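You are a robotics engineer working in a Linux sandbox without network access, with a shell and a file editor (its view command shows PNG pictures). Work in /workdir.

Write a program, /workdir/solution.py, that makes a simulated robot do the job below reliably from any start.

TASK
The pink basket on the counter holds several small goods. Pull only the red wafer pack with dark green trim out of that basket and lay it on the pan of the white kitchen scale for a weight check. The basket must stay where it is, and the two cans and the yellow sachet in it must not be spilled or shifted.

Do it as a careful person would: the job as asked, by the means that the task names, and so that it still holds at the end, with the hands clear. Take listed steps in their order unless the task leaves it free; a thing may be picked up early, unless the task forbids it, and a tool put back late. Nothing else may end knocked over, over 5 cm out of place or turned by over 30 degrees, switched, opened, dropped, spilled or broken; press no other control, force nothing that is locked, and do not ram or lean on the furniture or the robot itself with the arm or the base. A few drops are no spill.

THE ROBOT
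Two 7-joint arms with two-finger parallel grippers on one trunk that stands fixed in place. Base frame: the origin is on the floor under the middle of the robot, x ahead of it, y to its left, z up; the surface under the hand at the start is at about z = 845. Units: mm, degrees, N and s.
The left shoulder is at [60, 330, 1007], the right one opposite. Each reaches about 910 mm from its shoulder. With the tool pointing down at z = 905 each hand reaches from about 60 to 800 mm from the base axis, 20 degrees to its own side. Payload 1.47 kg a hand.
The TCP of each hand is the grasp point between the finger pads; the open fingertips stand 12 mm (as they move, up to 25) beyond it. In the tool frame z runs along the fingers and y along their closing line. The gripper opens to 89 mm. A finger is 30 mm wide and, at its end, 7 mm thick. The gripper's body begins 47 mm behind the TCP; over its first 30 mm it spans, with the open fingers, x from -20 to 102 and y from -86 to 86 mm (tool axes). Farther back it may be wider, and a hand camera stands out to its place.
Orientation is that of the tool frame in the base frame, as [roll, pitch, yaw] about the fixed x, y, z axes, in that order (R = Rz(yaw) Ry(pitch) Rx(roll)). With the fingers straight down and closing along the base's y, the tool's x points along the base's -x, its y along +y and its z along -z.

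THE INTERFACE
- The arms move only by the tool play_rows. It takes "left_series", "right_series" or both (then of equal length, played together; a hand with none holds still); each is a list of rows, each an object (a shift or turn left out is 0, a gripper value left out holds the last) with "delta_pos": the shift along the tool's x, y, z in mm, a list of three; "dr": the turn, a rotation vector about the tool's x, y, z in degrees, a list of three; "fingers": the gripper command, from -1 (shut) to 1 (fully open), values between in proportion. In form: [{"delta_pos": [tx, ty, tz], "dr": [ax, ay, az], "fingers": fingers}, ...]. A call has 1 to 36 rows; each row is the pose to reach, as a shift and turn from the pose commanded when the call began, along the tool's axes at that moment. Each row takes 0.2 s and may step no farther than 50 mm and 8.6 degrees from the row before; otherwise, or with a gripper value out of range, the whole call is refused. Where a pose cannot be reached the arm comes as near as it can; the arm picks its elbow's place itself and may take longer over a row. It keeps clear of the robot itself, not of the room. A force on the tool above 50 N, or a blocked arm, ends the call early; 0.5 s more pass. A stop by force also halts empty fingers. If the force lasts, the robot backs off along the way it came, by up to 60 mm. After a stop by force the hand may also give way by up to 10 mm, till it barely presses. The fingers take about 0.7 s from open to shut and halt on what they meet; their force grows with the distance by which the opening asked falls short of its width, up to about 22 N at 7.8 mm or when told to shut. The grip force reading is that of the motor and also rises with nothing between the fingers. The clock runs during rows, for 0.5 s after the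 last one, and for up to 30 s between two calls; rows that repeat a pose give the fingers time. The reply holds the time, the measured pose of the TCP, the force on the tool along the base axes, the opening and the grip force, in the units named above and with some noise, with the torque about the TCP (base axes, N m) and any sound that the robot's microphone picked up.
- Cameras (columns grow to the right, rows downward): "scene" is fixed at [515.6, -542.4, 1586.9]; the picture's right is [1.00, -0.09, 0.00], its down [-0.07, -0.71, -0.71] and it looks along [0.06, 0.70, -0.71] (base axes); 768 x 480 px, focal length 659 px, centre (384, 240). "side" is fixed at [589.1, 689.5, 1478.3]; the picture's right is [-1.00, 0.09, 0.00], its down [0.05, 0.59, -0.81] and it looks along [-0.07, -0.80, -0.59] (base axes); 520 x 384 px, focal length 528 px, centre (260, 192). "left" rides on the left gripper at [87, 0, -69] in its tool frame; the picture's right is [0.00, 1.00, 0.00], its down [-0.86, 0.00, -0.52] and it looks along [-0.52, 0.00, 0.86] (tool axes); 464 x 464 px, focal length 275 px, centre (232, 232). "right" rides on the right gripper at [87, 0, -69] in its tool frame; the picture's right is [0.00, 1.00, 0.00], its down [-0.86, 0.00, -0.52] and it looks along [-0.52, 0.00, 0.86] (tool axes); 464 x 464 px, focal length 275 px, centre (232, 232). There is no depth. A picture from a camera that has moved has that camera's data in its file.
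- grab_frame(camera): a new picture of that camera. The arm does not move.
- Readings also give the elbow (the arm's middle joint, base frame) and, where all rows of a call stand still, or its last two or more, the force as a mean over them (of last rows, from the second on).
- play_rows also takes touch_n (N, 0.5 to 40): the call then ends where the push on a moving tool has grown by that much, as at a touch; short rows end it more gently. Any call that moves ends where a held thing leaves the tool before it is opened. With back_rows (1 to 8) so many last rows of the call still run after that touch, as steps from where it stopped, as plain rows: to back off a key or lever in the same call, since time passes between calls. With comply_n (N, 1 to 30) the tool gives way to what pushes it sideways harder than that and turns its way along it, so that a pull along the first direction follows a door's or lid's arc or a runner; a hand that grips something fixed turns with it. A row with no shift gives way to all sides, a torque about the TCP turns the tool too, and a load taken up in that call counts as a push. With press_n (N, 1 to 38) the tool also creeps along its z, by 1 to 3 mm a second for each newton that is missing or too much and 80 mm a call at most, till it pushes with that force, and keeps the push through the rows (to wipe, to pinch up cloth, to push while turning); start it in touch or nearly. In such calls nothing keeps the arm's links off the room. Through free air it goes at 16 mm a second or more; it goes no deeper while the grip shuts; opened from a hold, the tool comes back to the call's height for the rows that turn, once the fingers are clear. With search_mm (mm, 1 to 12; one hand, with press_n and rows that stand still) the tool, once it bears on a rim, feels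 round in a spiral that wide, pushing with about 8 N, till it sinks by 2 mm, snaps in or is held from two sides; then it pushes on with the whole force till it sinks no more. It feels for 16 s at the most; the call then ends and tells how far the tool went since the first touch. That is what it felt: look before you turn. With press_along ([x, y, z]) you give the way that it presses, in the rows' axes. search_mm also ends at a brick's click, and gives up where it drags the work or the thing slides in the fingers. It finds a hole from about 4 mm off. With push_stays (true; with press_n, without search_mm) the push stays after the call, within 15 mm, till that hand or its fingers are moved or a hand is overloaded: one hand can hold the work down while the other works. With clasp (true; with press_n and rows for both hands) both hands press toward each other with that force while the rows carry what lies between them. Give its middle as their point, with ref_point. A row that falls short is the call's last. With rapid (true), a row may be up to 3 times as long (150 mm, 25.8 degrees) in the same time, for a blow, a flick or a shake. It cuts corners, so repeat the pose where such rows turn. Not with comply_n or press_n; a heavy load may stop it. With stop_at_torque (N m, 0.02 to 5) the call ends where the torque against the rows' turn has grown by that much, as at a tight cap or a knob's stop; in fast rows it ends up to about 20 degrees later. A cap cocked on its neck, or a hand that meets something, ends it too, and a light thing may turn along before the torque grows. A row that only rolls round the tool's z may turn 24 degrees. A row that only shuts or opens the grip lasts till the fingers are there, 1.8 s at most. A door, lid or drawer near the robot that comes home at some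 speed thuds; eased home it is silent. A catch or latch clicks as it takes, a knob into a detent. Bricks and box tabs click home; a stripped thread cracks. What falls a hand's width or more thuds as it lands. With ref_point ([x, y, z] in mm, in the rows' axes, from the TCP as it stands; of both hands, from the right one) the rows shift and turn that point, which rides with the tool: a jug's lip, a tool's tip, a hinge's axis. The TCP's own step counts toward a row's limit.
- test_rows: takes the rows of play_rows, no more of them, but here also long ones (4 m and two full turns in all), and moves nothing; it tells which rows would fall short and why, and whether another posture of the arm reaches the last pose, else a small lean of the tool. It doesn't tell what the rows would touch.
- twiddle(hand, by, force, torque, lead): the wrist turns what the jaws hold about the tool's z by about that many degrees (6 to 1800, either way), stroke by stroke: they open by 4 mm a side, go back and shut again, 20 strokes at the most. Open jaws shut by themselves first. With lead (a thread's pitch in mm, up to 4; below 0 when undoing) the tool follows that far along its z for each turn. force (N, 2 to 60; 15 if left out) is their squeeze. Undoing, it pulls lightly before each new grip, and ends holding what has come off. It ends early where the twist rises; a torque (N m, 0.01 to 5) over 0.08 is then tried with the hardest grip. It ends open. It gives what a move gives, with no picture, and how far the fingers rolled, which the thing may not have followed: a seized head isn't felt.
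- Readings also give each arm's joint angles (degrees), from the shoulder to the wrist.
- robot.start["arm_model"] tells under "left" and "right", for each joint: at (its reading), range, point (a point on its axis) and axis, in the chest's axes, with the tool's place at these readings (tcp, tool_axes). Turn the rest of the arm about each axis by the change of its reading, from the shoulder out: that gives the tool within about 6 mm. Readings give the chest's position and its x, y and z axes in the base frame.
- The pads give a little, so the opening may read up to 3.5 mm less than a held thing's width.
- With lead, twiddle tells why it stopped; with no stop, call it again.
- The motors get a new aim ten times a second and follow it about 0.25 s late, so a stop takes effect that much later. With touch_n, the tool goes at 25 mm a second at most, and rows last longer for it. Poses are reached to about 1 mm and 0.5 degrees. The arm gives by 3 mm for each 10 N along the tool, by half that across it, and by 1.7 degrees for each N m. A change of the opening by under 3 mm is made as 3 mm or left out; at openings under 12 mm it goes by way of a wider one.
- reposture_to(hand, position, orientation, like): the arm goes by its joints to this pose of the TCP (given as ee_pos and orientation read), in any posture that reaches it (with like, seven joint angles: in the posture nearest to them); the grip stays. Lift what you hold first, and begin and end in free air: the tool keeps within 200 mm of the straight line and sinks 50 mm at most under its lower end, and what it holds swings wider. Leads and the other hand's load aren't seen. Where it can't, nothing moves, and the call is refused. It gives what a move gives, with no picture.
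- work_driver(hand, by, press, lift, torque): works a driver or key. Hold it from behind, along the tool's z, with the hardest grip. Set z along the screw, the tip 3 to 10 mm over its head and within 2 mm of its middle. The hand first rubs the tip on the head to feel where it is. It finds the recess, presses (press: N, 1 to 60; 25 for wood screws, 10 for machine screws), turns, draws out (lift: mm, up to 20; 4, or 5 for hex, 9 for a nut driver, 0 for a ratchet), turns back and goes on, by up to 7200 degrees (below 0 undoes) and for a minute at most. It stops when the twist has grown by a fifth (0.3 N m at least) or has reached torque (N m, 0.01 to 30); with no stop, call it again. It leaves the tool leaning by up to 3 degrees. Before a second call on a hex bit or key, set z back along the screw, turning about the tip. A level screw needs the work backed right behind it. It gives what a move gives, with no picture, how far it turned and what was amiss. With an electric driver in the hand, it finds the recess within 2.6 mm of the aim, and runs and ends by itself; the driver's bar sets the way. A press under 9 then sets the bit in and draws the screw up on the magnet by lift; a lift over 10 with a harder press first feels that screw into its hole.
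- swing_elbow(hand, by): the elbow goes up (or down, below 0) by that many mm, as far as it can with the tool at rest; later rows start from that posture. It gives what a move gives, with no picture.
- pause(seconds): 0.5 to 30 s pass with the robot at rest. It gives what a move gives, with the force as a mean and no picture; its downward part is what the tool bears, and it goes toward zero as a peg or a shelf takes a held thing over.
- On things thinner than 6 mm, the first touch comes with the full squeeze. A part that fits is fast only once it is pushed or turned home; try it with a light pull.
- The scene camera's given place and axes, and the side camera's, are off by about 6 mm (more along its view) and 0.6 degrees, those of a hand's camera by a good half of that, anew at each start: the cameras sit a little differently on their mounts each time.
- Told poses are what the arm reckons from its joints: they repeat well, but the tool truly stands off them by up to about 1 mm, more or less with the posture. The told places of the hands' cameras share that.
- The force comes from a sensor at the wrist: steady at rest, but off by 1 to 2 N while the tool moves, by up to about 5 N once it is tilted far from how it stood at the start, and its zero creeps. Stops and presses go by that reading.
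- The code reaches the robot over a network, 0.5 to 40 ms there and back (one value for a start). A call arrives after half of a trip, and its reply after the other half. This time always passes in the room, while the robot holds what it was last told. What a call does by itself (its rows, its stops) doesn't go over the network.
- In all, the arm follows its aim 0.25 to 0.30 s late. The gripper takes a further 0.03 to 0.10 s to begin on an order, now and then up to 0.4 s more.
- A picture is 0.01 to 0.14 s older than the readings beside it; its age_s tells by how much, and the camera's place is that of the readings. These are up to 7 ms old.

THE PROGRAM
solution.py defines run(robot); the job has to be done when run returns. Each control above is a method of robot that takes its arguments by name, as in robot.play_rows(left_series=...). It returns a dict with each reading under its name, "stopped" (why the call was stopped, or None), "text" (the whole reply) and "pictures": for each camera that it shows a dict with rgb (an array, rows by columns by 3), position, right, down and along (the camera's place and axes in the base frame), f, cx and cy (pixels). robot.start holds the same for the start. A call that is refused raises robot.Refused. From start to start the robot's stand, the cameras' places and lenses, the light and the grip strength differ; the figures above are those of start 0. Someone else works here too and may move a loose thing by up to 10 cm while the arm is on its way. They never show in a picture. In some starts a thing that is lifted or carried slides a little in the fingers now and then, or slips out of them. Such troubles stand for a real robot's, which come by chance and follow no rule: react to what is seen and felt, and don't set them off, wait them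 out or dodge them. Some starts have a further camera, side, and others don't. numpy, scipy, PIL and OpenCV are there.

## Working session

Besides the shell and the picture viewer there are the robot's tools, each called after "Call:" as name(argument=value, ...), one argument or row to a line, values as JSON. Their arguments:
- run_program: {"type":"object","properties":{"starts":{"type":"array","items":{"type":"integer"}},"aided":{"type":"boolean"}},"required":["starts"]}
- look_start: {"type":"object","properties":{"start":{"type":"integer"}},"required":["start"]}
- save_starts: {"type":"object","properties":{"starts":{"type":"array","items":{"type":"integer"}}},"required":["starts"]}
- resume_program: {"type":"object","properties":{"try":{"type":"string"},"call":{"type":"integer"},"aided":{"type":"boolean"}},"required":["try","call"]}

Start 0 reads:
t: 0.0
left_ee_pos: [338.3, 197.0, 1124.9]
left_orientation: [180.0, 0.0, 180.0]
left_force: [0.0, 0.0, 0.0]
left_ft_torque: [0.0, 0.0, 0.0]
left_width: 88.9
left_gripper_force: 0.1
left_joint angles: [63.6, -36.1, -24.7, 119.3, -14.3, 94.1, -137.8]
left_elbow: [20.0, 459.9, 1272.0]
right_ee_pos: [360.9, -150.0, 1148.0]
right_orientation: [-180.0, -0.1, 180.0]
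right_force: [0.0, 0.0, 0.0]
right_ft_torque: [0.0, 0.0, 0.0]
right_width: 88.9
right_gripper_force: 0.0
right_joint angles: [57.1, -24.0, -19.1, 108.8, -7.6, 94.1, -141.0]
right_elbow: [34.0, -401.0, 1294.9]
chest position: [0.0, -0.1, 1007.1]
chest axes: [[1.0, -0.0002, 0.0], [0.0002, 1.0, 0.0], [0.0, 0.0, 1.0]]
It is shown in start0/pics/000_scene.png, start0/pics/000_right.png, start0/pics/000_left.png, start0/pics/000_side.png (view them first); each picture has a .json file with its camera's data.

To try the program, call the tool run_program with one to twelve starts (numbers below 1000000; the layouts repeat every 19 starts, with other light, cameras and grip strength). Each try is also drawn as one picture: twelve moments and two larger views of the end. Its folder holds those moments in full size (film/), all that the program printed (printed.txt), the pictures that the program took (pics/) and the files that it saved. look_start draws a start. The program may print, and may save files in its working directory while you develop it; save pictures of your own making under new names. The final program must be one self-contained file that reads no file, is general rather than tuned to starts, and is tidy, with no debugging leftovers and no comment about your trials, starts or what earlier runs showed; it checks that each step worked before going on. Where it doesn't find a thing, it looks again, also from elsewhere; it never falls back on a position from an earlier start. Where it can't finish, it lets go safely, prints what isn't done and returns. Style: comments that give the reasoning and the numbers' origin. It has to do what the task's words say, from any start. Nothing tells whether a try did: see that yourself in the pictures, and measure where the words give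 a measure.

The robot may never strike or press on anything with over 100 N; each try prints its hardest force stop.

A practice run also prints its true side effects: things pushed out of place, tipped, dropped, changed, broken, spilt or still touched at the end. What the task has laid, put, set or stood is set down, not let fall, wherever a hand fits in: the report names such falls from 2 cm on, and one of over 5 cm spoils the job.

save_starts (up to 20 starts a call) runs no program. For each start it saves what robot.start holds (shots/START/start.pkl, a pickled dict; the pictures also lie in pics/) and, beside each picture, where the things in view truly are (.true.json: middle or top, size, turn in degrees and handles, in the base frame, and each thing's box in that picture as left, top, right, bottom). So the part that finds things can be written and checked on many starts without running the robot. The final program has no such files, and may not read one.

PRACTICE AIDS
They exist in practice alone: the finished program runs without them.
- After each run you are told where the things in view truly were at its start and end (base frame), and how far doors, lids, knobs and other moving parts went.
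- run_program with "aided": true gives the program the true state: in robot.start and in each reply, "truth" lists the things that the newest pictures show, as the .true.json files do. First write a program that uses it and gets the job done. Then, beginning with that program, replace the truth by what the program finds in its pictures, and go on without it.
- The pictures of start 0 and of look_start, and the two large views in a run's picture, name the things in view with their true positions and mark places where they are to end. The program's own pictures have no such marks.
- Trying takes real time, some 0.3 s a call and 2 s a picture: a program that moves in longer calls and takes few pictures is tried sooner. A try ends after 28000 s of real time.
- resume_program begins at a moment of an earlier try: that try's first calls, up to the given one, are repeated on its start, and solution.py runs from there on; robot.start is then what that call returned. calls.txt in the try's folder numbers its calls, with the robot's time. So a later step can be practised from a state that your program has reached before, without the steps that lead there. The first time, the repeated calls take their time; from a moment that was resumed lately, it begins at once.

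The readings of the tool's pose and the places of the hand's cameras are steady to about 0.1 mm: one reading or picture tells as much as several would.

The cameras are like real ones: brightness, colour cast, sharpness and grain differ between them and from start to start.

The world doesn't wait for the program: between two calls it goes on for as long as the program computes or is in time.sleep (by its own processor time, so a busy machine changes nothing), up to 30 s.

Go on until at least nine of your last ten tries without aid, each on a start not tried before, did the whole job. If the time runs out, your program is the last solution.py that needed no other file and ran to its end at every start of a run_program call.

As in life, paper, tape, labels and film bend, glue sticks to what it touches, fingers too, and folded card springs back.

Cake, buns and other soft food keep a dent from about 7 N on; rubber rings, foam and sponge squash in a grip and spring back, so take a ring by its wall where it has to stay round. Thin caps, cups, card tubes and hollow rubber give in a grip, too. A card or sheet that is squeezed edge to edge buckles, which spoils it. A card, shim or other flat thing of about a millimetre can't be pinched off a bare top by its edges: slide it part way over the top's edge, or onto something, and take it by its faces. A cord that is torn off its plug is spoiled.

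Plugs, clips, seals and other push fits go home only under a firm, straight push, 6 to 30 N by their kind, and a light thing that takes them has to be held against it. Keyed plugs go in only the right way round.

```bash
cd /workdir; ls -laR . | head -50; cat start0/pics/*.json; nproc; free -g; python3 -V; pip list 2>/dev/null | head -50
```

```text
.:
total 16
drwxr-xr-x  4 agent agent 4096 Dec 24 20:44 .
drwxr-xr-x 22 root  root  4096 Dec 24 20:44 ..
drwxr-xr-x  2 agent agent 4096 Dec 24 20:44 pics
drwxr-xr-x  3 agent agent 4096 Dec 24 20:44 start0

./pics:
total 8
drwxr-xr-x 2 agent agent 4096 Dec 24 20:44 .
drwxr-xr-x 4 agent agent 4096 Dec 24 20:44 ..

./start0:
total 12
drwxr-xr-x 3 agent agent 4096 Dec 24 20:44 .
drwxr-xr-x 4 agent agent 4096 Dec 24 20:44 ..
drwxr-xr-x 2 agent agent 4096 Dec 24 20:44 pics

./start0/pics:
total 1452
drwxr-xr-x 2 agent agent   4096 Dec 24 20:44 .
drwxr-xr-x 3 agent agent   4096 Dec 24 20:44 ..
-rw-r--r-- 1 agent agent    194 Jan  1  1970 000_left.json
-rw-r--r-- 1 agent agent 302198 Jan  1  1970 000_left.png
-rw-r--r-- 1 agent agent    194 Jan  1  1970 000_right.json
-rw-r--r-- 1 agent agent 315267 Jan  1  1970 000_right.png
-rw-r--r-- 1 agent agent    195 Jan  1  1970 000_scene.json
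-rw-r--r-- 1 agent agent 536540 Jan  1  1970 000_scene.png
-rw-r--r-- 1 agent agent    195 Jan  1  1970 000_side.json
-rw-r--r-- 1 agent agent 304089 Jan  1  1970 000_side.png
{"position": [251.6, 197.1, 1193.3], "right": [0.0018, 1.0, -0.0009], "down": [0.8566, -0.001, 0.5161], "along": [0.5161, -0.0017, -0.8566], "f": 274.7, "cx": 232.0, "cy": 232.0, "age_s": 0.032}{"position": [274.9, -151.7, 1217.2], "right": [0.0009, 1.0, -0.0018], "down": [0.8577, 0.0002, 0.5142], "along": [0.5142, -0.002, -0.8577], "f": 274.7, "cx": 232.0, "cy": 232.0, "age_s": 0.054}{"position": [515.6, -542.4, 1586.9], "right": [0.9958, -0.0918, 0.0], "down": [-0.065, -0.7052, -0.706], "along": [0.0648, 0.7031, -0.7082], "f": 659.4, "cx": 384.0, "cy": 240.0, "age_s": 0.027}{"position": [589.1, 689.5, 1478.3], "right": [-0.9963, 0.0862, 0.0], "down": [0.051, 0.5893, -0.8063], "along": [-0.0695, -0.8033, -0.5915], "f": 527.5, "cx": 260.0, "cy": 192.0, "age_s": 0.052}2
               total        used        free      shared  buff/cache   available
Mem:               3           0           3           0           0           3
Swap:              0           0           0
Python 3.13.15
```

View /workdir/start0/pics/000_scene.png

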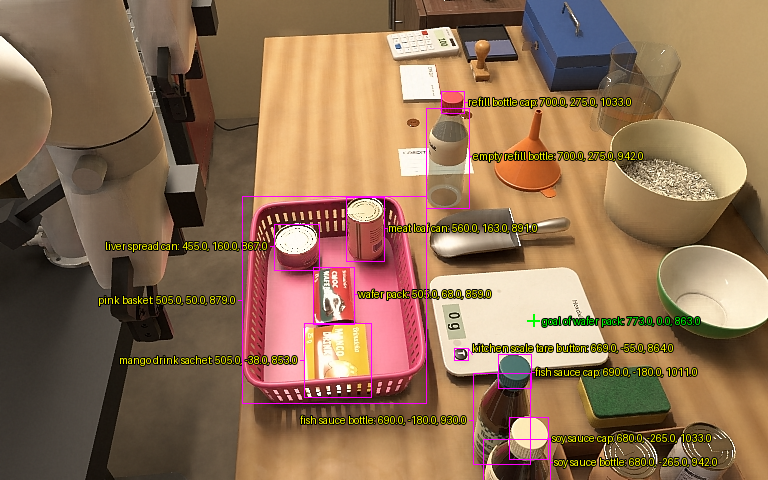

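View /workdir/start0/pics/000_right.png

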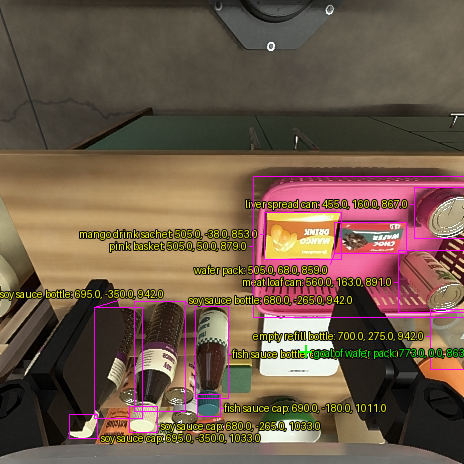

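View /workdir/start0/pics/000_left.png

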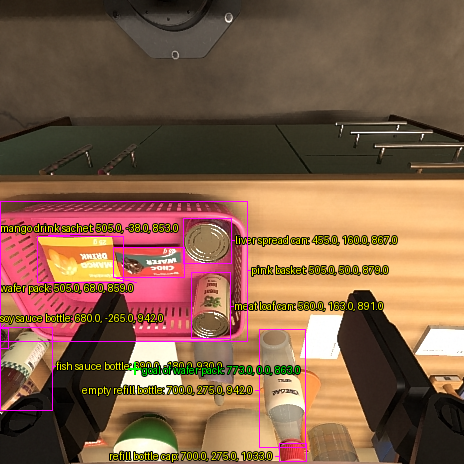

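View /workdir/start0/pics/000_side.png

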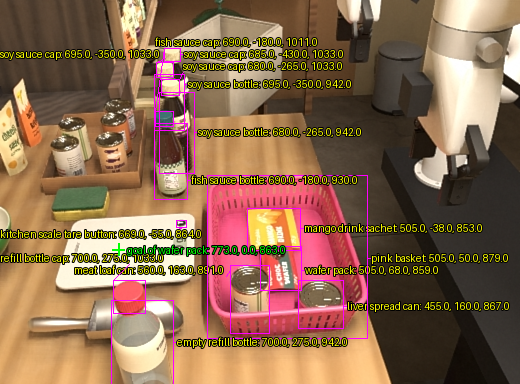

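Call:
save_starts(
  starts=[0,1,2,3,4,5,6,7,8,9,10,11,12,13,14,15,16,17,18],
)

```text
shots/0: start.pkl, pics/000_scene.true.json, pics/000_right.true.json, pics/000_left.true.json, pics/000_side.true.json
shots/1: start.pkl, pics/000_scene.true.json, pics/000_right.true.json, pics/000_left.true.json, pics/000_side.true.json
shots/2: start.pkl, pics/000_scene.true.json, pics/000_right.true.json, pics/000_left.true.json, pics/000_side.true.json
shots/3: start.pkl, pics/000_scene.true.json, pics/000_right.true.json, pics/000_left.true.json, pics/000_side.true.json
shots/4: start.pkl, pics/000_scene.true.json, pics/000_right.true.json, pics/000_left.true.json, pics/000_side.true.json
shots/5: start.pkl, pics/000_scene.true.json, pics/000_right.true.json, pics/000_left.true.json, pics/000_side.true.json
shots/6: start.pkl, pics/000_scene.true.json, pics/000_right.true.json, pics/000_left.true.json, pics/000_side.true.json
shots/7: start.pkl, pics/000_scene.true.json, pics/000_right.true.json, pics/000_left.true.json, pics/000_side.true.json
shots/8: start.pkl, pics/000_scene.true.json, pics/000_right.true.json, pics/000_left.true.json, pics/000_side.true.json
shots/9: start.pkl, pics/000_scene.true.json, pics/000_right.true.json, pics/000_left.true.json, pics/000_side.true.json
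shots/10: start.pkl, pics/000_scene.true.json, pics/000_right.true.json, pics/000_left.true.json, pics/000_side.true.json
shots/11: start.pkl, pics/000_scene.true.json, pics/000_right.true.json, pics/000_left.true.json, pics/000_side.true.json
shots/12: start.pkl, pics/000_scene.true.json, pics/000_right.true.json, pics/000_left.true.json, pics/000_side.true.json
shots/13: start.pkl, pics/000_scene.true.json, pics/000_right.true.json, pics/000_left.true.json, pics/000_side.true.json
shots/14: start.pkl, pics/000_scene.true.json, pics/000_right.true.json, pics/000_left.true.json, pics/000_side.true.json
shots/15: start.pkl, pics/000_scene.true.json, pics/000_right.true.json, pics/000_left.true.json, pics/000_side.true.json
shots/16: start.pkl, pics/000_scene.true.json, pics/000_right.true.json, pics/000_left.true.json, pics/000_side.true.json
shots/17: start.pkl, pics/000_scene.true.json, pics/000_right.true.json, pics/000_left.true.json, pics/000_side.true.json
shots/18: start.pkl, pics/000_scene.true.json, pics/000_right.true.json, pics/000_left.true.json, pics/000_side.true.json
```

```bash
cd /workdir; cat shots/0/pics/000_scene.true.json; echo; ls shots/0 shots/0/pics; python3 -c "
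import pickle
d=pickle.load(open('shots/0/start.pkl','rb'))
for k,v in d.items():
    if k=='pictures':
        for c,p in v.items(): print(c,{a:(b if a!='rgb' else b.shape) for a,b in p.items()})
    else: print(k,v)
import numpy,scipy,cv2,PIL
print(numpy.__version__,scipy.__version__,cv2.__version__,PIL.__version__)
"
```

```text
{"time_s": 0.0, "things": [{"name": "wafer pack", "centre": [505.0, 68.0, 859.0], "size": [100.0, 55.0, 20.0], "yaw": -90.0, "tilt": 0, "foot_top_z": [849.0, 869.0], "box": [313, 267, 354, 324]}, {"name": "kitchen scale pan", "top": [773.0, 0.0, 863.0], "size": [146.0, 140.0], "yaw": -90.0}, {"name": "liver spread can", "centre": [455.0, 160.0, 867.0], "size": [64.0, 64.0, 36.0], "yaw": -90.0, "tilt": 0, "foot_top_z": [849.0, 885.0], "box": [274, 224, 319, 270]}, {"name": "mango drink sachet", "centre": [505.0, -38.0, 853.0], "size": [110.0, 85.0, 9.0], "yaw": -90.0, "tilt": 0, "foot_top_z": [849.0, 858.0], "box": [304, 323, 371, 397]}, {"name": "meat loaf can", "centre": [560.0, 163.0, 891.0], "size": [54.0, 54.0, 84.0], "yaw": -90.0, "tilt": 0, "foot_top_z": [849.0, 933.0], "box": [346, 197, 384, 261]}, {"name": "pink basket", "centre": [505.0, 50.0, 879.0], "size": [320.0, 220.0, 69.0], "yaw": -90.0, "tilt": 0, "foot_top_z": [845.0, 914.0], "box": [242, 196, 426, 403]}, {"name": "fish sauce cap", "centre": [690.0, -180.0, 1011.0], "size": [32.0, 32.0, 15.0], "yaw": -50.0, "tilt": 0, "foot_top_z": [1003.0, 1018.0], "box": [498, 354, 531, 388]}, {"name": "soy sauce cap", "centre": [680.0, -265.0, 1033.0], "size": [33.0, 33.0, 18.0], "yaw": -160.0, "tilt": 0, "foot_top_z": [1024.0, 1042.0], "box": [509, 417, 548, 459]}, {"name": "refill bottle cap", "centre": [700.0, 275.0, 1033.0], "size": [33.0, 33.0, 18.0], "yaw": -90.0, "tilt": 0, "foot_top_z":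 [1024.0, 1042.0], "box": [441, 91, 464, 113]}, {"name": "fish sauce bottle", "centre": [690.0, -180.0, 930.0], "size": [54.0, 54.0, 170.0], "yaw": -50.0, "tilt": 0, "foot_top_z": [845.0, 1015.0], "box": [473, 373, 530, 464]}, {"name": "soy sauce cap", "centre": [695.0, -350.0, 1033.0], "size": [33.0, 33.0, 18.0], "yaw": 70.0, "tilt": 0, "foot_top_z": [1024.0, 1042.0]}, {"name": "soy sauce bottle", "centre": [680.0, -265.0, 942.0], "size": [60.0, 60.0, 194.0], "yaw": -160.0, "tilt": 0, "foot_top_z": [845.0, 1039.0], "box": [483, 439, 550, 480]}, {"name": "empty refill bottle", "centre": [700.0, 275.0, 942.0], "size": [60.0, 60.0, 194.0], "yaw": -90.0, "tilt": 0, "foot_top_z": [845.0, 1039.0], "box": [426, 108, 469, 208]}, {"name": "kitchen scale tare button", "centre": [669.0, -55.0, 864.0], "handles": [[669.0, -55.0, 866.0]], "moves": "slides", "axis": [0.0, 0.0, -1.0], "now": -0.0, "shut_open": [0.0, 2.0], "box": [454, 348, 468, 360]}, {"name": "soy sauce cap", "centre": [685.0, -430.0, 1033.0], "size": [33.0, 33.0, 18.0], "yaw": 25.0, "tilt": 0, "foot_top_z": [1024.0, 1042.0]}, {"name": "soy sauce bottle", "centre": [695.0, -350.0, 942.0], "size": [60.0, 60.0, 194.0], "yaw": 70.0, "tilt": 0, "foot_top_z": [845.0, 1039.0]}]}
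shots/0:
pics
start.pkl

shots/0/pics:
000_left.json
000_left.png
000_left.true.json
000_right.json
000_right.png
000_right.true.json
000_scene.json
000_scene.png
000_scene.true.json
000_side.json
000_side.png
000_side.true.json
stopped None
text t: 0.0
left_ee_pos: [338.3, 197.0, 1124.9]
left_orientation: [180.0, 0.0, 180.0]
left_force: [0.0, 0.0, 0.0]
left_ft_torque: [0.0, 0.0, 0.0]
left_width: 88.9
left_gripper_force: 0.1
left_joint angles: [63.6, -36.1, -24.7, 119.3, -14.3, 94.1, -137.8]
left_elbow: [20.0, 459.9, 1272.0]
right_ee_pos: [360.9, -150.0, 1148.0]
right_orientation: [-180.0, -0.1, 180.0]
right_force: [0.0, 0.0, 0.0]
right_ft_torque: [0.0, 0.0, 0.0]
right_width: 88.9
right_gripper_force: 0.0
right_joint angles: [57.1, -24.0, -19.1, 108.8, -7.6, 94.1, -141.0]
right_elbow: [34.0, -401.0, 1294.9]
chest position: [0.0, -0.1, 1007.1]
chest axes: [[1.0, -0.0002, 0.0], [0.0002, 1.0, 0.0], [0.0, 0.0, 1.0]]
t 0.0
left_ee_pos [338.3, 197.0, 1124.9]
left_orientation [180.0, 0.0, 180.0]
left_force [0.0, 0.0, 0.0]
left_ft_torque [0.0, 0.0, 0.0]
left_width 88.9
left_gripper_force 0.1
left_joint angles [63.6, -36.1, -24.7, 119.3, -14.3, 94.1, -137.8]
left_elbow [20.0, 459.9, 1272.0]
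right_ee_pos [360.9, -150.0, 1148.0]
right_orientation [-180.0, -0.1, 180.0]
right_force [0.0, 0.0, 0.0]
right_ft_torque [0.0, 0.0, 0.0]
right_width 88.9
right_gripper_force 0.0
right_joint angles [57.1, -24.0, -19.1, 108.8, -7.6, 94.1, -141.0]
right_elbow [34.0, -401.0, 1294.9]
chest position [0.0, -0.1, 1007.1]
chest axes [[1.0, -0.0002, 0.0], [0.0002, 1.0, 0.0], [0.0, 0.0, 1.0]]
scene {'position': array([ 515.6, -542.4, 1586.9]), 'right': array([ 0.9958, -0.0918,  0.    ]), 'down': array([-0.065 , -0.7052, -0.706 ]), 'along': array([ 0.0648,  0.7031, -0.7082]), 'f': 659.4, 'cx': 384.0, 'cy': 240.0, 'age_s': 0.027, 'rgb': (480, 768, 3)}
right {'position': array([ 274.9, -151.7, 1217.2]), 'right': array([ 9.0e-04,  1.0e+00, -1.8e-03]), 'down': array([8.577e-01, 2.000e-04, 5.142e-01]), 'along': array([ 0.5142, -0.002 , -0.8577]), 'f': 274.7, 'cx': 232.0, 'cy': 232.0, 'age_s': 0.054, 'rgb': (464, 464, 3)}
left {'position': array([ 251.6,  197.1, 1193.3]), 'right': array([ 1.8e-03,  1.0e+00, -9.0e-04]), 'down': array([ 0.8566, -0.001 ,  0.5161]), 'along': array([ 0.5161, -0.0017, -0.8566]), 'f': 274.7, 'cx': 232.0, 'cy': 232.0, 'age_s': 0.032, 'rgb': (464, 464, 3)}
side {'position': array([ 589.1,  689.5, 1478.3]), 'right': array([-0.9963,  0.0862,  0.    ]), 'down': array([ 0.051 ,  0.5893, -0.8063]), 'along': array([-0.0695, -0.8033, -0.5915]), 'f': 527.5, 'cx': 260.0, 'cy': 192.0, 'age_s': 0.052, 'rgb': (384, 520, 3)}
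arm_model {'left': {'at': [63.61, -36.1, -24.67, 119.26, -14.29, 94.14, -137.82], 'range': [[-175.0, 175.0], [-116.0, 118.0], [-175.0, 175.0], [-3.0, 181.0], [-175.0, 175.0], [-95.0, 178.0], [-175.0, 175.0]], 'point': [[60.0, 330.0, 0.0], [60.0, 330.0, 0.0], [-16.7, 484.6, 236.7], [20.0, 459.8, 264.9], [281.9, 248.2, 364.5], [281.9, 248.2, 364.5], [338.3, 197.2, 267.5]], 'axis': [[0.0, 0.0, -1.0], [0.8958, 0.4445, 0.0], [0.2619, -0.5278, -0.808], [0.6641, 0.7061, -0.2459], [-0.739, 0.6699, -0.0721], [0.6716, 0.7409, 0.0002], [0.0, -0.0002, 1.0]], 'slides': [False, False, False, False, False, False, False], 'tcp': [338.3, 197.2, 117.7], 'tool_axes': [[-1.0, 0.0003, 0.0], [0.0003, 1.0, 0.0002], [0.0, 0.0002, -1.0]]}, 'right': {'at': [57.08, -23.97, -19.11, 108.79, -7.62, 94.08, -141.05], 'range': [[-175.0, 175.0], [-116.0, 118.0], [-175.0, 175.0], [-3.0, 181.0], [-175.0, 175.0], [-95.0, 178.0], [-175.0, 175.0]], 'point': [[60.0, -330.0, 0.0], [60.0, -330.0, 0.0], [-4.7, -429.9, 267.7], [34.4, -401.2, 287.9], [302.4, -197.6, 388.1], [302.4, -197.6, 388.1], [361.2, -149.9, 291.0]], 'axis': [[0.0, 0.0, 1.0], [-0.8394, 0.5435, 0.0], [-0.2208, -0.341, 0.9138], [-0.6306, 0.7646, 0.133], [0.7755, 0.6276, 0.069], [-0.6291, 0.7773, 0.0007], [-0.0021, -0.0008, -1.0]], 'slides': [False, False, False, False, False, False, False], 'tcp': [360.9, -150.0, 141.2], 'tool_axes': [[-1.0, -0.0006, 0.0021], [-0.0006, 1.0, -0.0008], [-0.0021, -0.0008, -1.0]]}}
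2.3.5 1.16.1 4.12.0 12.3.0
```

```bash
cd /workdir; cat > common.py <<'E'
import json,glob,pickle,os
import numpy as np
def truth(s):
    out={}
    for f in sorted(glob.glob(f'shots/{s}/pics/*.true.json')):
        for t in json.load(open(f))['things']:
            key=t['name']
            if key in out and out[key].get('centre')!=t.get('centre'): key=key+str(t.get('centre'))
            out.setdefault(key,t)
    return out
def start(s): return pickle.load(open(f'shots/{s}/start.pkl','rb'))
E
python3 -c "
from common import *
for s in range(19):
    T=truth(s); d=start(s)
    print('---',s,d['left_ee_pos'],d['right_ee_pos'],d['pictures']['scene']['position'],d['pictures']['scene']['f'],d['pictures']['scene']['rgb'].shape,list(d['pictures']))
    for k in ['wafer pack','mango drink sachet','liver spread can','meat loaf can','pink basket','kitchen scale pan','kitchen scale tare button','fish sauce bottle','empty refill bottle']:
        t=T.get(k)
        if t: print('  ',k,t.get('centre',t.get('top')),t.get('size'),t.get('yaw'),t.get('tilt'),t.get('foot_top_z'))
"
python3 -c "
from common import *
from PIL import Image
ims=[Image.fromarray(start(s)['pictures']['scene']['rgb']) for s in range(19)]
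for k in range(0,19,6):
    W=Image.new('RGB',(768*2,480*3))
    for i,im in enumerate(ims[k:k+6]): W.paste(im,(768*(i%2),480*(i//2)))
    W.save(f'/tmp/m{k}.png')
"
```

```text
--- 0 [338.3, 197.0, 1124.9] [360.9, -150.0, 1148.0] [ 515.6 -542.4 1586.9] 659.4 (480, 768, 3) ['scene', 'right', 'left', 'side']
   wafer pack [505.0, 68.0, 859.0] [100.0, 55.0, 20.0] -90.0 0 [849.0, 869.0]
   mango drink sachet [505.0, -38.0, 853.0] [110.0, 85.0, 9.0] -90.0 0 [849.0, 858.0]
   liver spread can [455.0, 160.0, 867.0] [64.0, 64.0, 36.0] -90.0 0 [849.0, 885.0]
   meat loaf can [560.0, 163.0, 891.0] [54.0, 54.0, 84.0] -90.0 0 [849.0, 933.0]
   pink basket [505.0, 50.0, 879.0] [320.0, 220.0, 69.0] -90.0 0 [845.0, 914.0]
   kitchen scale pan [773.0, 0.0, 863.0] [146.0, 140.0] -90.0 None None
   kitchen scale tare button [669.0, -55.0, 864.0] None None None None
   fish sauce bottle [690.0, -180.0, 930.0] [54.0, 54.0, 170.0] -50.0 0 [845.0, 1015.0]
   empty refill bottle [700.0, 275.0, 942.0] [60.0, 60.0, 194.0] -90.0 0 [845.0, 1039.0]
--- 1 [371.7, 122.9, 1181.5] [366.3, -138.1, 1159.5] [ 498.9 -559.8 1610. ] 659.4 (480, 768, 3) ['scene', 'right', 'left', 'side']
   wafer pack [455.0, 18.0, 859.0] [100.0, 55.0, 20.0] -90.0 0 [849.0, 869.0]
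   mango drink sachet [455.0, -88.0, 853.0] [110.0, 85.0, 9.0] -90.0 0 [849.0, 858.0]
   liver spread can [405.0, 110.0, 867.0] [64.0, 64.0, 36.0] -90.0 0 [849.0, 885.0]
   meat loaf can [510.0, 113.0, 891.0] [54.0, 54.0, 84.0] -90.0 0 [849.0, 933.0]
   pink basket [455.0, 0.0, 879.0] [320.0, 220.0, 69.0] -90.0 0 [845.0, 914.0]
   kitchen scale pan [723.0, -50.0, 863.0] [146.0, 140.0] -90.0 None None
   kitchen scale tare button [619.0, -105.0, 864.0] None None None None
   fish sauce bottle [640.0, -230.0, 930.0] [54.0, 54.0, 170.0] -50.0 0 [845.0, 1015.0]
   empty refill bottle [650.0, 225.0, 942.0] [60.0, 60.0, 194.0] -90.0 0 [845.0, 1039.0]
--- 2 [361.4, 151.6, 1180.6] [361.6, -149.2, 1157.2] [ 872.3  626.6 1418.8] 659.4 (480, 768, 3) ['scene', 'right', 'left', 'side']
   wafer pack [505.0, 18.0, 859.0] [100.0, 55.0, 20.0] -90.0 0 [849.0, 869.0]
   mango drink sachet [505.0, -88.0, 853.0] [110.0, 85.0, 9.0] -90.0 0 [849.0, 858.0]
   liver spread can [455.0, 110.0, 867.0] [64.0, 64.0, 36.0] -90.0 0 [849.0, 885.0]
   meat loaf can [560.0, 113.0, 891.0] [54.0, 54.0, 84.0] -90.0 0 [849.0, 933.0]
   pink basket [505.0, 0.0, 879.0] [320.0, 220.0, 69.0] -90.0 0 [845.0, 914.0]
   kitchen scale pan [773.0, -50.0, 863.0] [146.0, 140.0] -90.0 None None
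   kitchen scale tare button [669.0, -105.0, 864.0] None None None None
   fish sauce bottle [690.0, -230.0, 930.0] [54.0, 54.0, 170.0] -50.0 0 [845.0, 1015.0]
   empty refill bottle [700.0, 225.0, 942.0] [60.0, 60.0, 194.0] -90.0 0 [845.0, 1039.0]
--- 3 [360.9, 152.4, 1127.4] [364.8, -142.4, 1114.9] [ 705.7  549.5 1621.6] 659.4 (480, 768, 3) ['scene', 'right', 'left', 'side']
   wafer pack [505.0, 68.0, 859.0] [100.0, 55.0, 20.0] -90.0 0 [849.0, 869.0]
   mango drink sachet [505.0, -38.0, 853.0] [110.0, 85.0, 9.0] -90.0 0 [849.0, 858.0]
   liver spread can [455.0, 160.0, 867.0] [64.0, 64.0, 36.0] -90.0 0 [849.0, 885.0]
   meat loaf can [560.0, 163.0, 891.0] [54.0, 54.0, 84.0] -90.0 0 [849.0, 933.0]
   pink basket [505.0, 50.0, 879.0] [320.0, 220.0, 69.0] -90.0 0 [845.0, 914.0]
   kitchen scale pan [773.0, 0.0, 863.0] [146.0, 140.0] -90.0 None None
   kitchen scale tare button [669.0, -55.0, 864.0] None None None None
   fish sauce bottle [690.0, -180.0, 930.0] [54.0, 54.0, 170.0] -50.0 0 [845.0, 1015.0]
   empty refill bottle [700.0, 275.0, 942.0] [60.0, 60.0, 194.0] -90.0 0 [845.0, 1039.0]
--- 4 [360.6, 152.7, 1178.6] [362.5, -148.0, 1112.2] [ 394.1  500.7 1652.6] 659.4 (480, 768, 3) ['scene', 'right', 'left', 'side']
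   wafer pack [455.0, 18.0, 859.0] [100.0, 55.0, 20.0] -90.0 0 [849.0, 869.0]
   mango drink sachet [455.0, -88.0, 853.0] [110.0, 85.0, 9.0] -90.0 0 [849.0, 858.0]
   liver spread can [405.0, 110.0, 867.0] [64.0, 64.0, 36.0] -90.0 0 [849.0, 885.0]
   meat loaf can [510.0, 113.0, 891.0] [54.0, 54.0, 84.0] -90.0 0 [849.0, 933.0]
   pink basket [455.0, 0.0, 879.0] [320.0, 220.0, 69.0] -90.0 0 [845.0, 914.0]
   kitchen scale pan [723.0, -50.0, 863.0] [146.0, 140.0] -90.0 None None
   kitchen scale tare button [619.0, -105.0, 864.0] None None None None
   fish sauce bottle [640.0, -230.0, 930.0] [54.0, 54.0, 170.0] -50.0 0 [845.0, 1015.0]
   empty refill bottle [650.0, 225.0, 942.0] [60.0, 60.0, 194.0] -90.0 0 [845.0, 1039.0]
--- 5 [370.5, 127.6, 1115.5] [363.1, -147.7, 1090.8] [ 235.8  599.6 1467.1] 659.4 (480, 768, 3) ['scene', 'right', 'left', 'side']
   wafer pack [505.0, 18.0, 859.0] [100.0, 55.0, 20.0] -90.0 0 [849.0, 869.0]
   mango drink sachet [505.0, -88.0, 853.0] [110.0, 85.0, 9.0] -90.0 0 [849.0, 858.0]
   liver spread can [455.0, 110.0, 867.0] [64.0, 64.0, 36.0] -90.0 0 [849.0, 885.0]
   meat loaf can [560.0, 113.0, 891.0] [54.0, 54.0, 84.0] -90.0 0 [849.0, 933.0]
   pink basket [505.0, 0.0, 879.0] [320.0, 220.0, 69.0] -90.0 0 [845.0, 914.0]
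   kitchen scale pan [773.0, -50.0, 863.0] [146.0, 140.0] -90.0 None None
   kitchen scale tare button [669.0, -105.0, 864.0] None None None None
   fish sauce bottle [690.0, -230.0, 930.0] [54.0, 54.0, 170.0] -50.0 0 [845.0, 1015.0]
   empty refill bottle [700.0, 225.0, 942.0] [60.0, 60.0, 194.0] -90.0 0 [845.0, 1039.0]
--- 6 [361.4, 150.9, 1134.5] [365.7, -137.7, 1166.7] [ 543.   616.3 1581.3] 659.4 (480, 768, 3) ['scene', 'right', 'left', 'side']
   wafer pack [505.0, 68.0, 859.0] [100.0, 55.0, 20.0] -90.0 0 [849.0, 869.0]
   mango drink sachet [505.0, -38.0, 853.0] [110.0, 85.0, 9.0] -90.0 0 [849.0, 858.0]
   liver spread can [455.0, 160.0, 867.0] [64.0, 64.0, 36.0] -90.0 0 [849.0, 885.0]
   meat loaf can [560.0, 163.0, 891.0] [54.0, 54.0, 84.0] -90.0 0 [849.0, 933.0]
   pink basket [505.0, 50.0, 879.0] [320.0, 220.0, 69.0] -90.0 0 [845.0, 914.0]
   kitchen scale pan [773.0, 0.0, 863.0] [146.0, 140.0] -90.0 None None
   kitchen scale tare button [669.0, -55.0, 864.0] None None None None
   fish sauce bottle [690.0, -180.0, 930.0] [54.0, 54.0, 170.0] -50.0 0 [845.0, 1015.0]
   empty refill bottle [700.0, 275.0, 942.0] [60.0, 60.0, 194.0] -90.0 0 [845.0, 1039.0]
--- 7 [354.8, 165.5, 1141.3] [357.9, -159.4, 1163.0] [ 457.9 -599.5 1565.5] 659.4 (480, 768, 3) ['scene', 'right', 'left', 'side']
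   wafer pack [455.0, 18.0, 859.0] [100.0, 55.0, 20.0] -90.0 0 [849.0, 869.0]
   mango drink sachet [455.0, -88.0, 853.0] [110.0, 85.0, 9.0] -90.0 0 [849.0, 858.0]
   liver spread can [405.0, 110.0, 867.0] [64.0, 64.0, 36.0] -90.0 0 [849.0, 885.0]
   meat loaf can [510.0, 113.0, 891.0] [54.0, 54.0, 84.0] -90.0 0 [849.0, 933.0]
   pink basket [455.0, 0.0, 879.0] [320.0, 220.0, 69.0] -90.0 0 [845.0, 914.0]
   kitchen scale pan [723.0, -50.0, 863.0] [146.0, 140.0] -90.0 None None
   kitchen scale tare button [619.0, -105.0, 864.0] None None None None
   fish sauce bottle [640.0, -230.0, 930.0] [54.0, 54.0, 170.0] -50.0 0 [845.0, 1015.0]
   empty refill bottle [650.0, 225.0, 942.0] [60.0, 60.0, 194.0] -90.0 0 [845.0, 1039.0]
--- 8 [357.2, 159.6, 1176.3] [366.4, -138.4, 1193.7] [ 520.9  635.  1524.8] 659.4 (480, 768, 3) ['scene', 'right', 'left', 'side']
   wafer pack [505.0, 18.0, 859.0] [100.0, 55.0, 20.0] -90.0 0 [849.0, 869.0]
   mango drink sachet [505.0, -88.0, 853.0] [110.0, 85.0, 9.0] -90.0 0 [849.0, 858.0]
   liver spread can [455.0, 110.0, 867.0] [64.0, 64.0, 36.0] -90.0 0 [849.0, 885.0]
   meat loaf can [560.0, 113.0, 891.0] [54.0, 54.0, 84.0] -90.0 0 [849.0, 933.0]
   pink basket [505.0, 0.0, 879.0] [320.0, 220.0, 69.0] -90.0 0 [845.0, 914.0]
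   kitchen scale pan [773.0, -50.0, 863.0] [146.0, 140.0] -90.0 None None
   kitchen scale tare button [669.0, -105.0, 864.0] None None None None
   fish sauce bottle [690.0, -230.0, 930.0] [54.0, 54.0, 170.0] -50.0 0 [845.0, 1015.0]
   empty refill bottle [700.0, 225.0, 942.0] [60.0, 60.0, 194.0] -90.0 0 [845.0, 1039.0]
--- 9 [357.7, 161.3, 1126.3] [365.3, -140.8, 1188.5] [ 682.3 -408.5 1683.7] 659.4 (480, 768, 3) ['scene', 'right', 'left', 'side']
   wafer pack [505.0, 68.0, 859.0] [100.0, 55.0, 20.0] -90.0 0 [849.0, 869.0]
   mango drink sachet [505.0, -38.0, 853.0] [110.0, 85.0, 9.0] -90.0 0 [849.0, 858.0]
   liver spread can [455.0, 160.0, 867.0] [64.0, 64.0, 36.0] -90.0 0 [849.0, 885.0]
   meat loaf can [560.0, 163.0, 891.0] [54.0, 54.0, 84.0] -90.0 0 [849.0, 933.0]
   pink basket [505.0, 50.0, 879.0] [320.0, 220.0, 69.0] -90.0 0 [845.0, 914.0]
   kitchen scale pan [773.0, 0.0, 863.0] [146.0, 140.0] -90.0 None None
   fish sauce bottle [690.0, -180.0, 930.0] [54.0, 54.0, 170.0] -50.0 0 [845.0, 1015.0]
   empty refill bottle [700.0, 275.0, 942.0] [60.0, 60.0, 194.0] -90.0 0 [845.0, 1039.0]
--- 10 [360.6, 154.1, 1196.3] [354.2, -167.0, 1136.2] [ 383.7  550.  1602.5] 659.4 (480, 768, 3) ['scene', 'right', 'left', 'side']
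   wafer pack [455.0, 18.0, 859.0] [100.0, 55.0, 20.0] -90.0 0 [849.0, 869.0]
   mango drink sachet [455.0, -88.0, 853.0] [110.0, 85.0, 9.0] -90.0 0 [849.0, 858.0]
   liver spread can [405.0, 110.0, 867.0] [64.0, 64.0, 36.0] -90.0 0 [849.0, 885.0]
   meat loaf can [510.0, 113.0, 891.0] [54.0, 54.0, 84.0] -90.0 0 [849.0, 933.0]
   pink basket [455.0, 0.0, 879.0] [320.0, 220.0, 69.0] -90.0 0 [845.0, 914.0]
   kitchen scale pan [723.0, -50.0, 863.0] [146.0, 140.0] -90.0 None None
   kitchen scale tare button [619.0, -105.0, 864.0] None None None None
   fish sauce bottle [640.0, -230.0, 930.0] [54.0, 54.0, 170.0] -50.0 0 [845.0, 1015.0]
   empty refill bottle [650.0, 225.0, 942.0] [60.0, 60.0, 194.0] -90.0 0 [845.0, 1039.0]
--- 11 [370.4, 128.2, 1109.6] [345.5, -183.8, 1112.7] [ 194.3  599.3 1408.2] 659.4 (480, 768, 3) ['scene', 'right', 'left', 'side']
   wafer pack [505.0, 18.0, 859.0] [100.0, 55.0, 20.0] -90.0 0 [849.0, 869.0]
   mango drink sachet [505.0, -88.0, 853.0] [110.0, 85.0, 9.0] -90.0 0 [849.0, 858.0]
   liver spread can [455.0, 110.0, 867.0] [64.0, 64.0, 36.0] -90.0 0 [849.0, 885.0]
   meat loaf can [560.0, 113.0, 891.0] [54.0, 54.0, 84.0] -90.0 0 [849.0, 933.0]
   pink basket [505.0, 0.0, 879.0] [320.0, 220.0, 69.0] -90.0 0 [845.0, 914.0]
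   kitchen scale pan [773.0, -50.0, 863.0] [146.0, 140.0] -90.0 None None
   kitchen scale tare button [669.0, -105.0, 864.0] None None None None
   fish sauce bottle [690.0, -230.0, 930.0] [54.0, 54.0, 170.0] -50.0 0 [845.0, 1015.0]
   empty refill bottle [700.0, 225.0, 942.0] [60.0, 60.0, 194.0] -90.0 0 [845.0, 1039.0]
--- 12 [371.7, 122.5, 1104.2] [363.6, -145.1, 1171.4] [ 522.7  632.2 1528.4] 659.4 (480, 768, 3) ['scene', 'right', 'left', 'side']
   wafer pack [505.0, 18.0, 859.0] [100.0, 55.0, 20.0] -90.0 0 [849.0, 869.0]
   mango drink sachet [505.0, -88.0, 853.0] [110.0, 85.0, 9.0] -90.0 0 [849.0, 858.0]
   liver spread can [455.0, 110.0, 867.0] [64.0, 64.0, 36.0] -90.0 0 [849.0, 885.0]
   meat loaf can [560.0, 113.0, 891.0] [54.0, 54.0, 84.0] -90.0 0 [849.0, 933.0]
   pink basket [505.0, 0.0, 879.0] [320.0, 220.0, 69.0] -90.0 0 [845.0, 914.0]
   kitchen scale pan [773.0, -50.0, 863.0] [146.0, 140.0] -90.0 None None
   kitchen scale tare button [669.0, -105.0, 864.0] None None None None
   fish sauce bottle [690.0, -230.0, 930.0] [54.0, 54.0, 170.0] -50.0 0 [845.0, 1015.0]
   empty refill bottle [700.0, 225.0, 942.0] [60.0, 60.0, 194.0] -90.0 0 [845.0, 1039.0]
--- 13 [362.2, 148.6, 1141.7] [349.8, -175.4, 1159.1] [ 861.3 -360.4 1681.1] 510.7 (480, 768, 3) ['scene', 'right', 'left', 'side']
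   wafer pack [505.0, 18.0, 859.0] [100.0, 55.0, 20.0] -90.0 0 [849.0, 869.0]
   mango drink sachet [505.0, -88.0, 853.0] [110.0, 85.0, 9.0] -90.0 0 [849.0, 858.0]
   liver spread can [455.0, 110.0, 867.0] [64.0, 64.0, 36.0] -90.0 0 [849.0, 885.0]
   meat loaf can [560.0, 113.0, 891.0] [54.0, 54.0, 84.0] -90.0 0 [849.0, 933.0]
   pink basket [505.0, 0.0, 879.0] [320.0, 220.0, 69.0] -90.0 0 [845.0, 914.0]
   kitchen scale pan [773.0, -50.0, 863.0] [146.0, 140.0] -90.0 None None
   kitchen scale tare button [669.0, -105.0, 864.0] None None None None
   fish sauce bottle [690.0, -230.0, 930.0] [54.0, 54.0, 170.0] -50.0 0 [845.0, 1015.0]
   empty refill bottle [700.0, 225.0, 942.0] [60.0, 60.0, 194.0] -90.0 0 [845.0, 1039.0]
--- 14 [360.7, 153.3, 1172.7] [356.2, -162.4, 1140.9] [ 585.4 -484.3 1673.9] 659.4 (480, 768, 3) ['scene', 'right', 'left', 'side']
   wafer pack [505.0, 18.0, 859.0] [100.0, 55.0, 20.0] -90.0 0 [849.0, 869.0]
   mango drink sachet [505.0, -88.0, 853.0] [110.0, 85.0, 9.0] -90.0 0 [849.0, 858.0]
   liver spread can [455.0, 110.0, 867.0] [64.0, 64.0, 36.0] -90.0 0 [849.0, 885.0]
   meat loaf can [560.0, 113.0, 891.0] [54.0, 54.0, 84.0] -90.0 0 [849.0, 933.0]
   pink basket [505.0, 0.0, 879.0] [320.0, 220.0, 69.0] -90.0 0 [845.0, 914.0]
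   kitchen scale pan [773.0, -50.0, 863.0] [146.0, 140.0] -90.0 None None
   kitchen scale tare button [669.0, -105.0, 864.0] None None None None
   fish sauce bottle [690.0, -230.0, 930.0] [54.0, 54.0, 170.0] -50.0 0 [845.0, 1015.0]
   empty refill bottle [700.0, 225.0, 942.0] [60.0, 60.0, 194.0] -90.0 0 [845.0, 1039.0]
--- 15 [415.4, 204.7, 1102.0] [345.3, -184.0, 1114.0] [ 764.6  492.3 1644. ] 659.4 (480, 768, 3) ['scene', 'right', 'left', 'side']
   wafer pack [505.0, 18.0, 859.0] [100.0, 55.0, 20.0] -90.0 0 [849.0, 869.0]
   mango drink sachet [505.0, -88.0, 853.0] [110.0, 85.0, 9.0] -90.0 0 [849.0, 858.0]
   liver spread can [455.0, 110.0, 867.0] [64.0, 64.0, 36.0] -90.0 0 [849.0, 885.0]
   meat loaf can [560.0, 113.0, 891.0] [54.0, 54.0, 84.0] -90.0 0 [849.0, 933.0]
   pink basket [505.0, 0.0, 879.0] [320.0, 220.0, 69.0] -90.0 0 [845.0, 914.0]
   kitchen scale pan [773.0, -50.0, 863.0] [146.0, 140.0] -90.0 None None
   kitchen scale tare button [669.0, -105.0, 864.0] None None None None
   fish sauce bottle [690.0, -230.0, 930.0] [54.0, 54.0, 170.0] -50.0 0 [845.0, 1015.0]
   empty refill bottle [700.0, 225.0, 942.0] [60.0, 60.0, 194.0] -90.0 0 [845.0, 1039.0]
--- 16 [353.4, 170.3, 1144.6] [400.1, -232.1, 1100.6] [ 359.5  583.1 1500.3] 659.4 (480, 768, 3) ['scene', 'right', 'left', 'side']
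   wafer pack [505.0, 18.0, 859.0] [100.0, 55.0, 20.0] -90.0 0 [849.0, 869.0]
   mango drink sachet [505.0, -88.0, 853.0] [110.0, 85.0, 9.0] -90.0 0 [849.0, 858.0]
   liver spread can [455.0, 110.0, 867.0] [64.0, 64.0, 36.0] -90.0 0 [849.0, 885.0]
   meat loaf can [560.0, 113.0, 891.0] [54.0, 54.0, 84.0] -90.0 0 [849.0, 933.0]
   pink basket [505.0, 0.0, 879.0] [320.0, 220.0, 69.0] -90.0 0 [845.0, 914.0]
   kitchen scale pan [773.0, -50.0, 863.0] [146.0, 140.0] -90.0 None None
   kitchen scale tare button [669.0, -105.0, 864.0] None None None None
   fish sauce bottle [690.0, -230.0, 930.0] [54.0, 54.0, 170.0] -50.0 0 [845.0, 1015.0]
   empty refill bottle [700.0, 225.0, 942.0] [60.0, 60.0, 194.0] -90.0 0 [845.0, 1039.0]
--- 17 [348.4, 178.8, 1145.2] [400.7, -230.8, 1103.6] [ 833.9 -385.7 1683.3] 513.3 (480, 768, 3) ['scene', 'right', 'left', 'side']
   wafer pack [505.0, 18.0, 859.0] [100.0, 55.0, 20.0] -90.0 0 [849.0, 869.0]
   mango drink sachet [505.0, -88.0, 853.0] [110.0, 85.0, 9.0] -90.0 0 [849.0, 858.0]
   liver spread can [455.0, 110.0, 867.0] [64.0, 64.0, 36.0] -90.0 0 [849.0, 885.0]
   meat loaf can [560.0, 113.0, 891.0] [54.0, 54.0, 84.0] -90.0 0 [849.0, 933.0]
   pink basket [505.0, 0.0, 879.0] [320.0, 220.0, 69.0] -90.0 0 [845.0, 914.0]
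   kitchen scale pan [773.0, -50.0, 863.0] [146.0, 140.0] -90.0 None None
   kitchen scale tare button [669.0, -105.0, 864.0] None None None None
   fish sauce bottle [690.0, -230.0, 930.0] [54.0, 54.0, 170.0] -50.0 0 [845.0, 1015.0]
   empty refill bottle [700.0, 225.0, 942.0] [60.0, 60.0, 194.0] -90.0 0 [845.0, 1039.0]
--- 18 [362.4, 147.6, 1150.2] [359.1, -157.0, 1107.0] [ 907.9 -375.2 1646.7] 510.4 (480, 768, 3) ['scene', 'right', 'left', 'side']
   wafer pack [505.0, 18.0, 859.0] [100.0, 55.0, 20.0] -90.0 0 [849.0, 869.0]
   mango drink sachet [505.0, -88.0, 853.0] [110.0, 85.0, 9.0] -90.0 0 [849.0, 858.0]
   liver spread can [455.0, 110.0, 867.0] [64.0, 64.0, 36.0] -90.0 0 [849.0, 885.0]
   meat loaf can [560.0, 113.0, 891.0] [54.0, 54.0, 84.0] -90.0 0 [849.0, 933.0]
   pink basket [505.0, 0.0, 879.0] [320.0, 220.0, 69.0] -90.0 0 [845.0, 914.0]
   kitchen scale pan [773.0, -50.0, 863.0] [146.0, 140.0] -90.0 None None
   kitchen scale tare button [669.0, -105.0, 864.0] None None None None
   fish sauce bottle [690.0, -230.0, 930.0] [54.0, 54.0, 170.0] -50.0 0 [845.0, 1015.0]
   empty refill bottle [700.0, 225.0, 942.0] [60.0, 60.0, 194.0] -90.0 0 [845.0, 1039.0]
```

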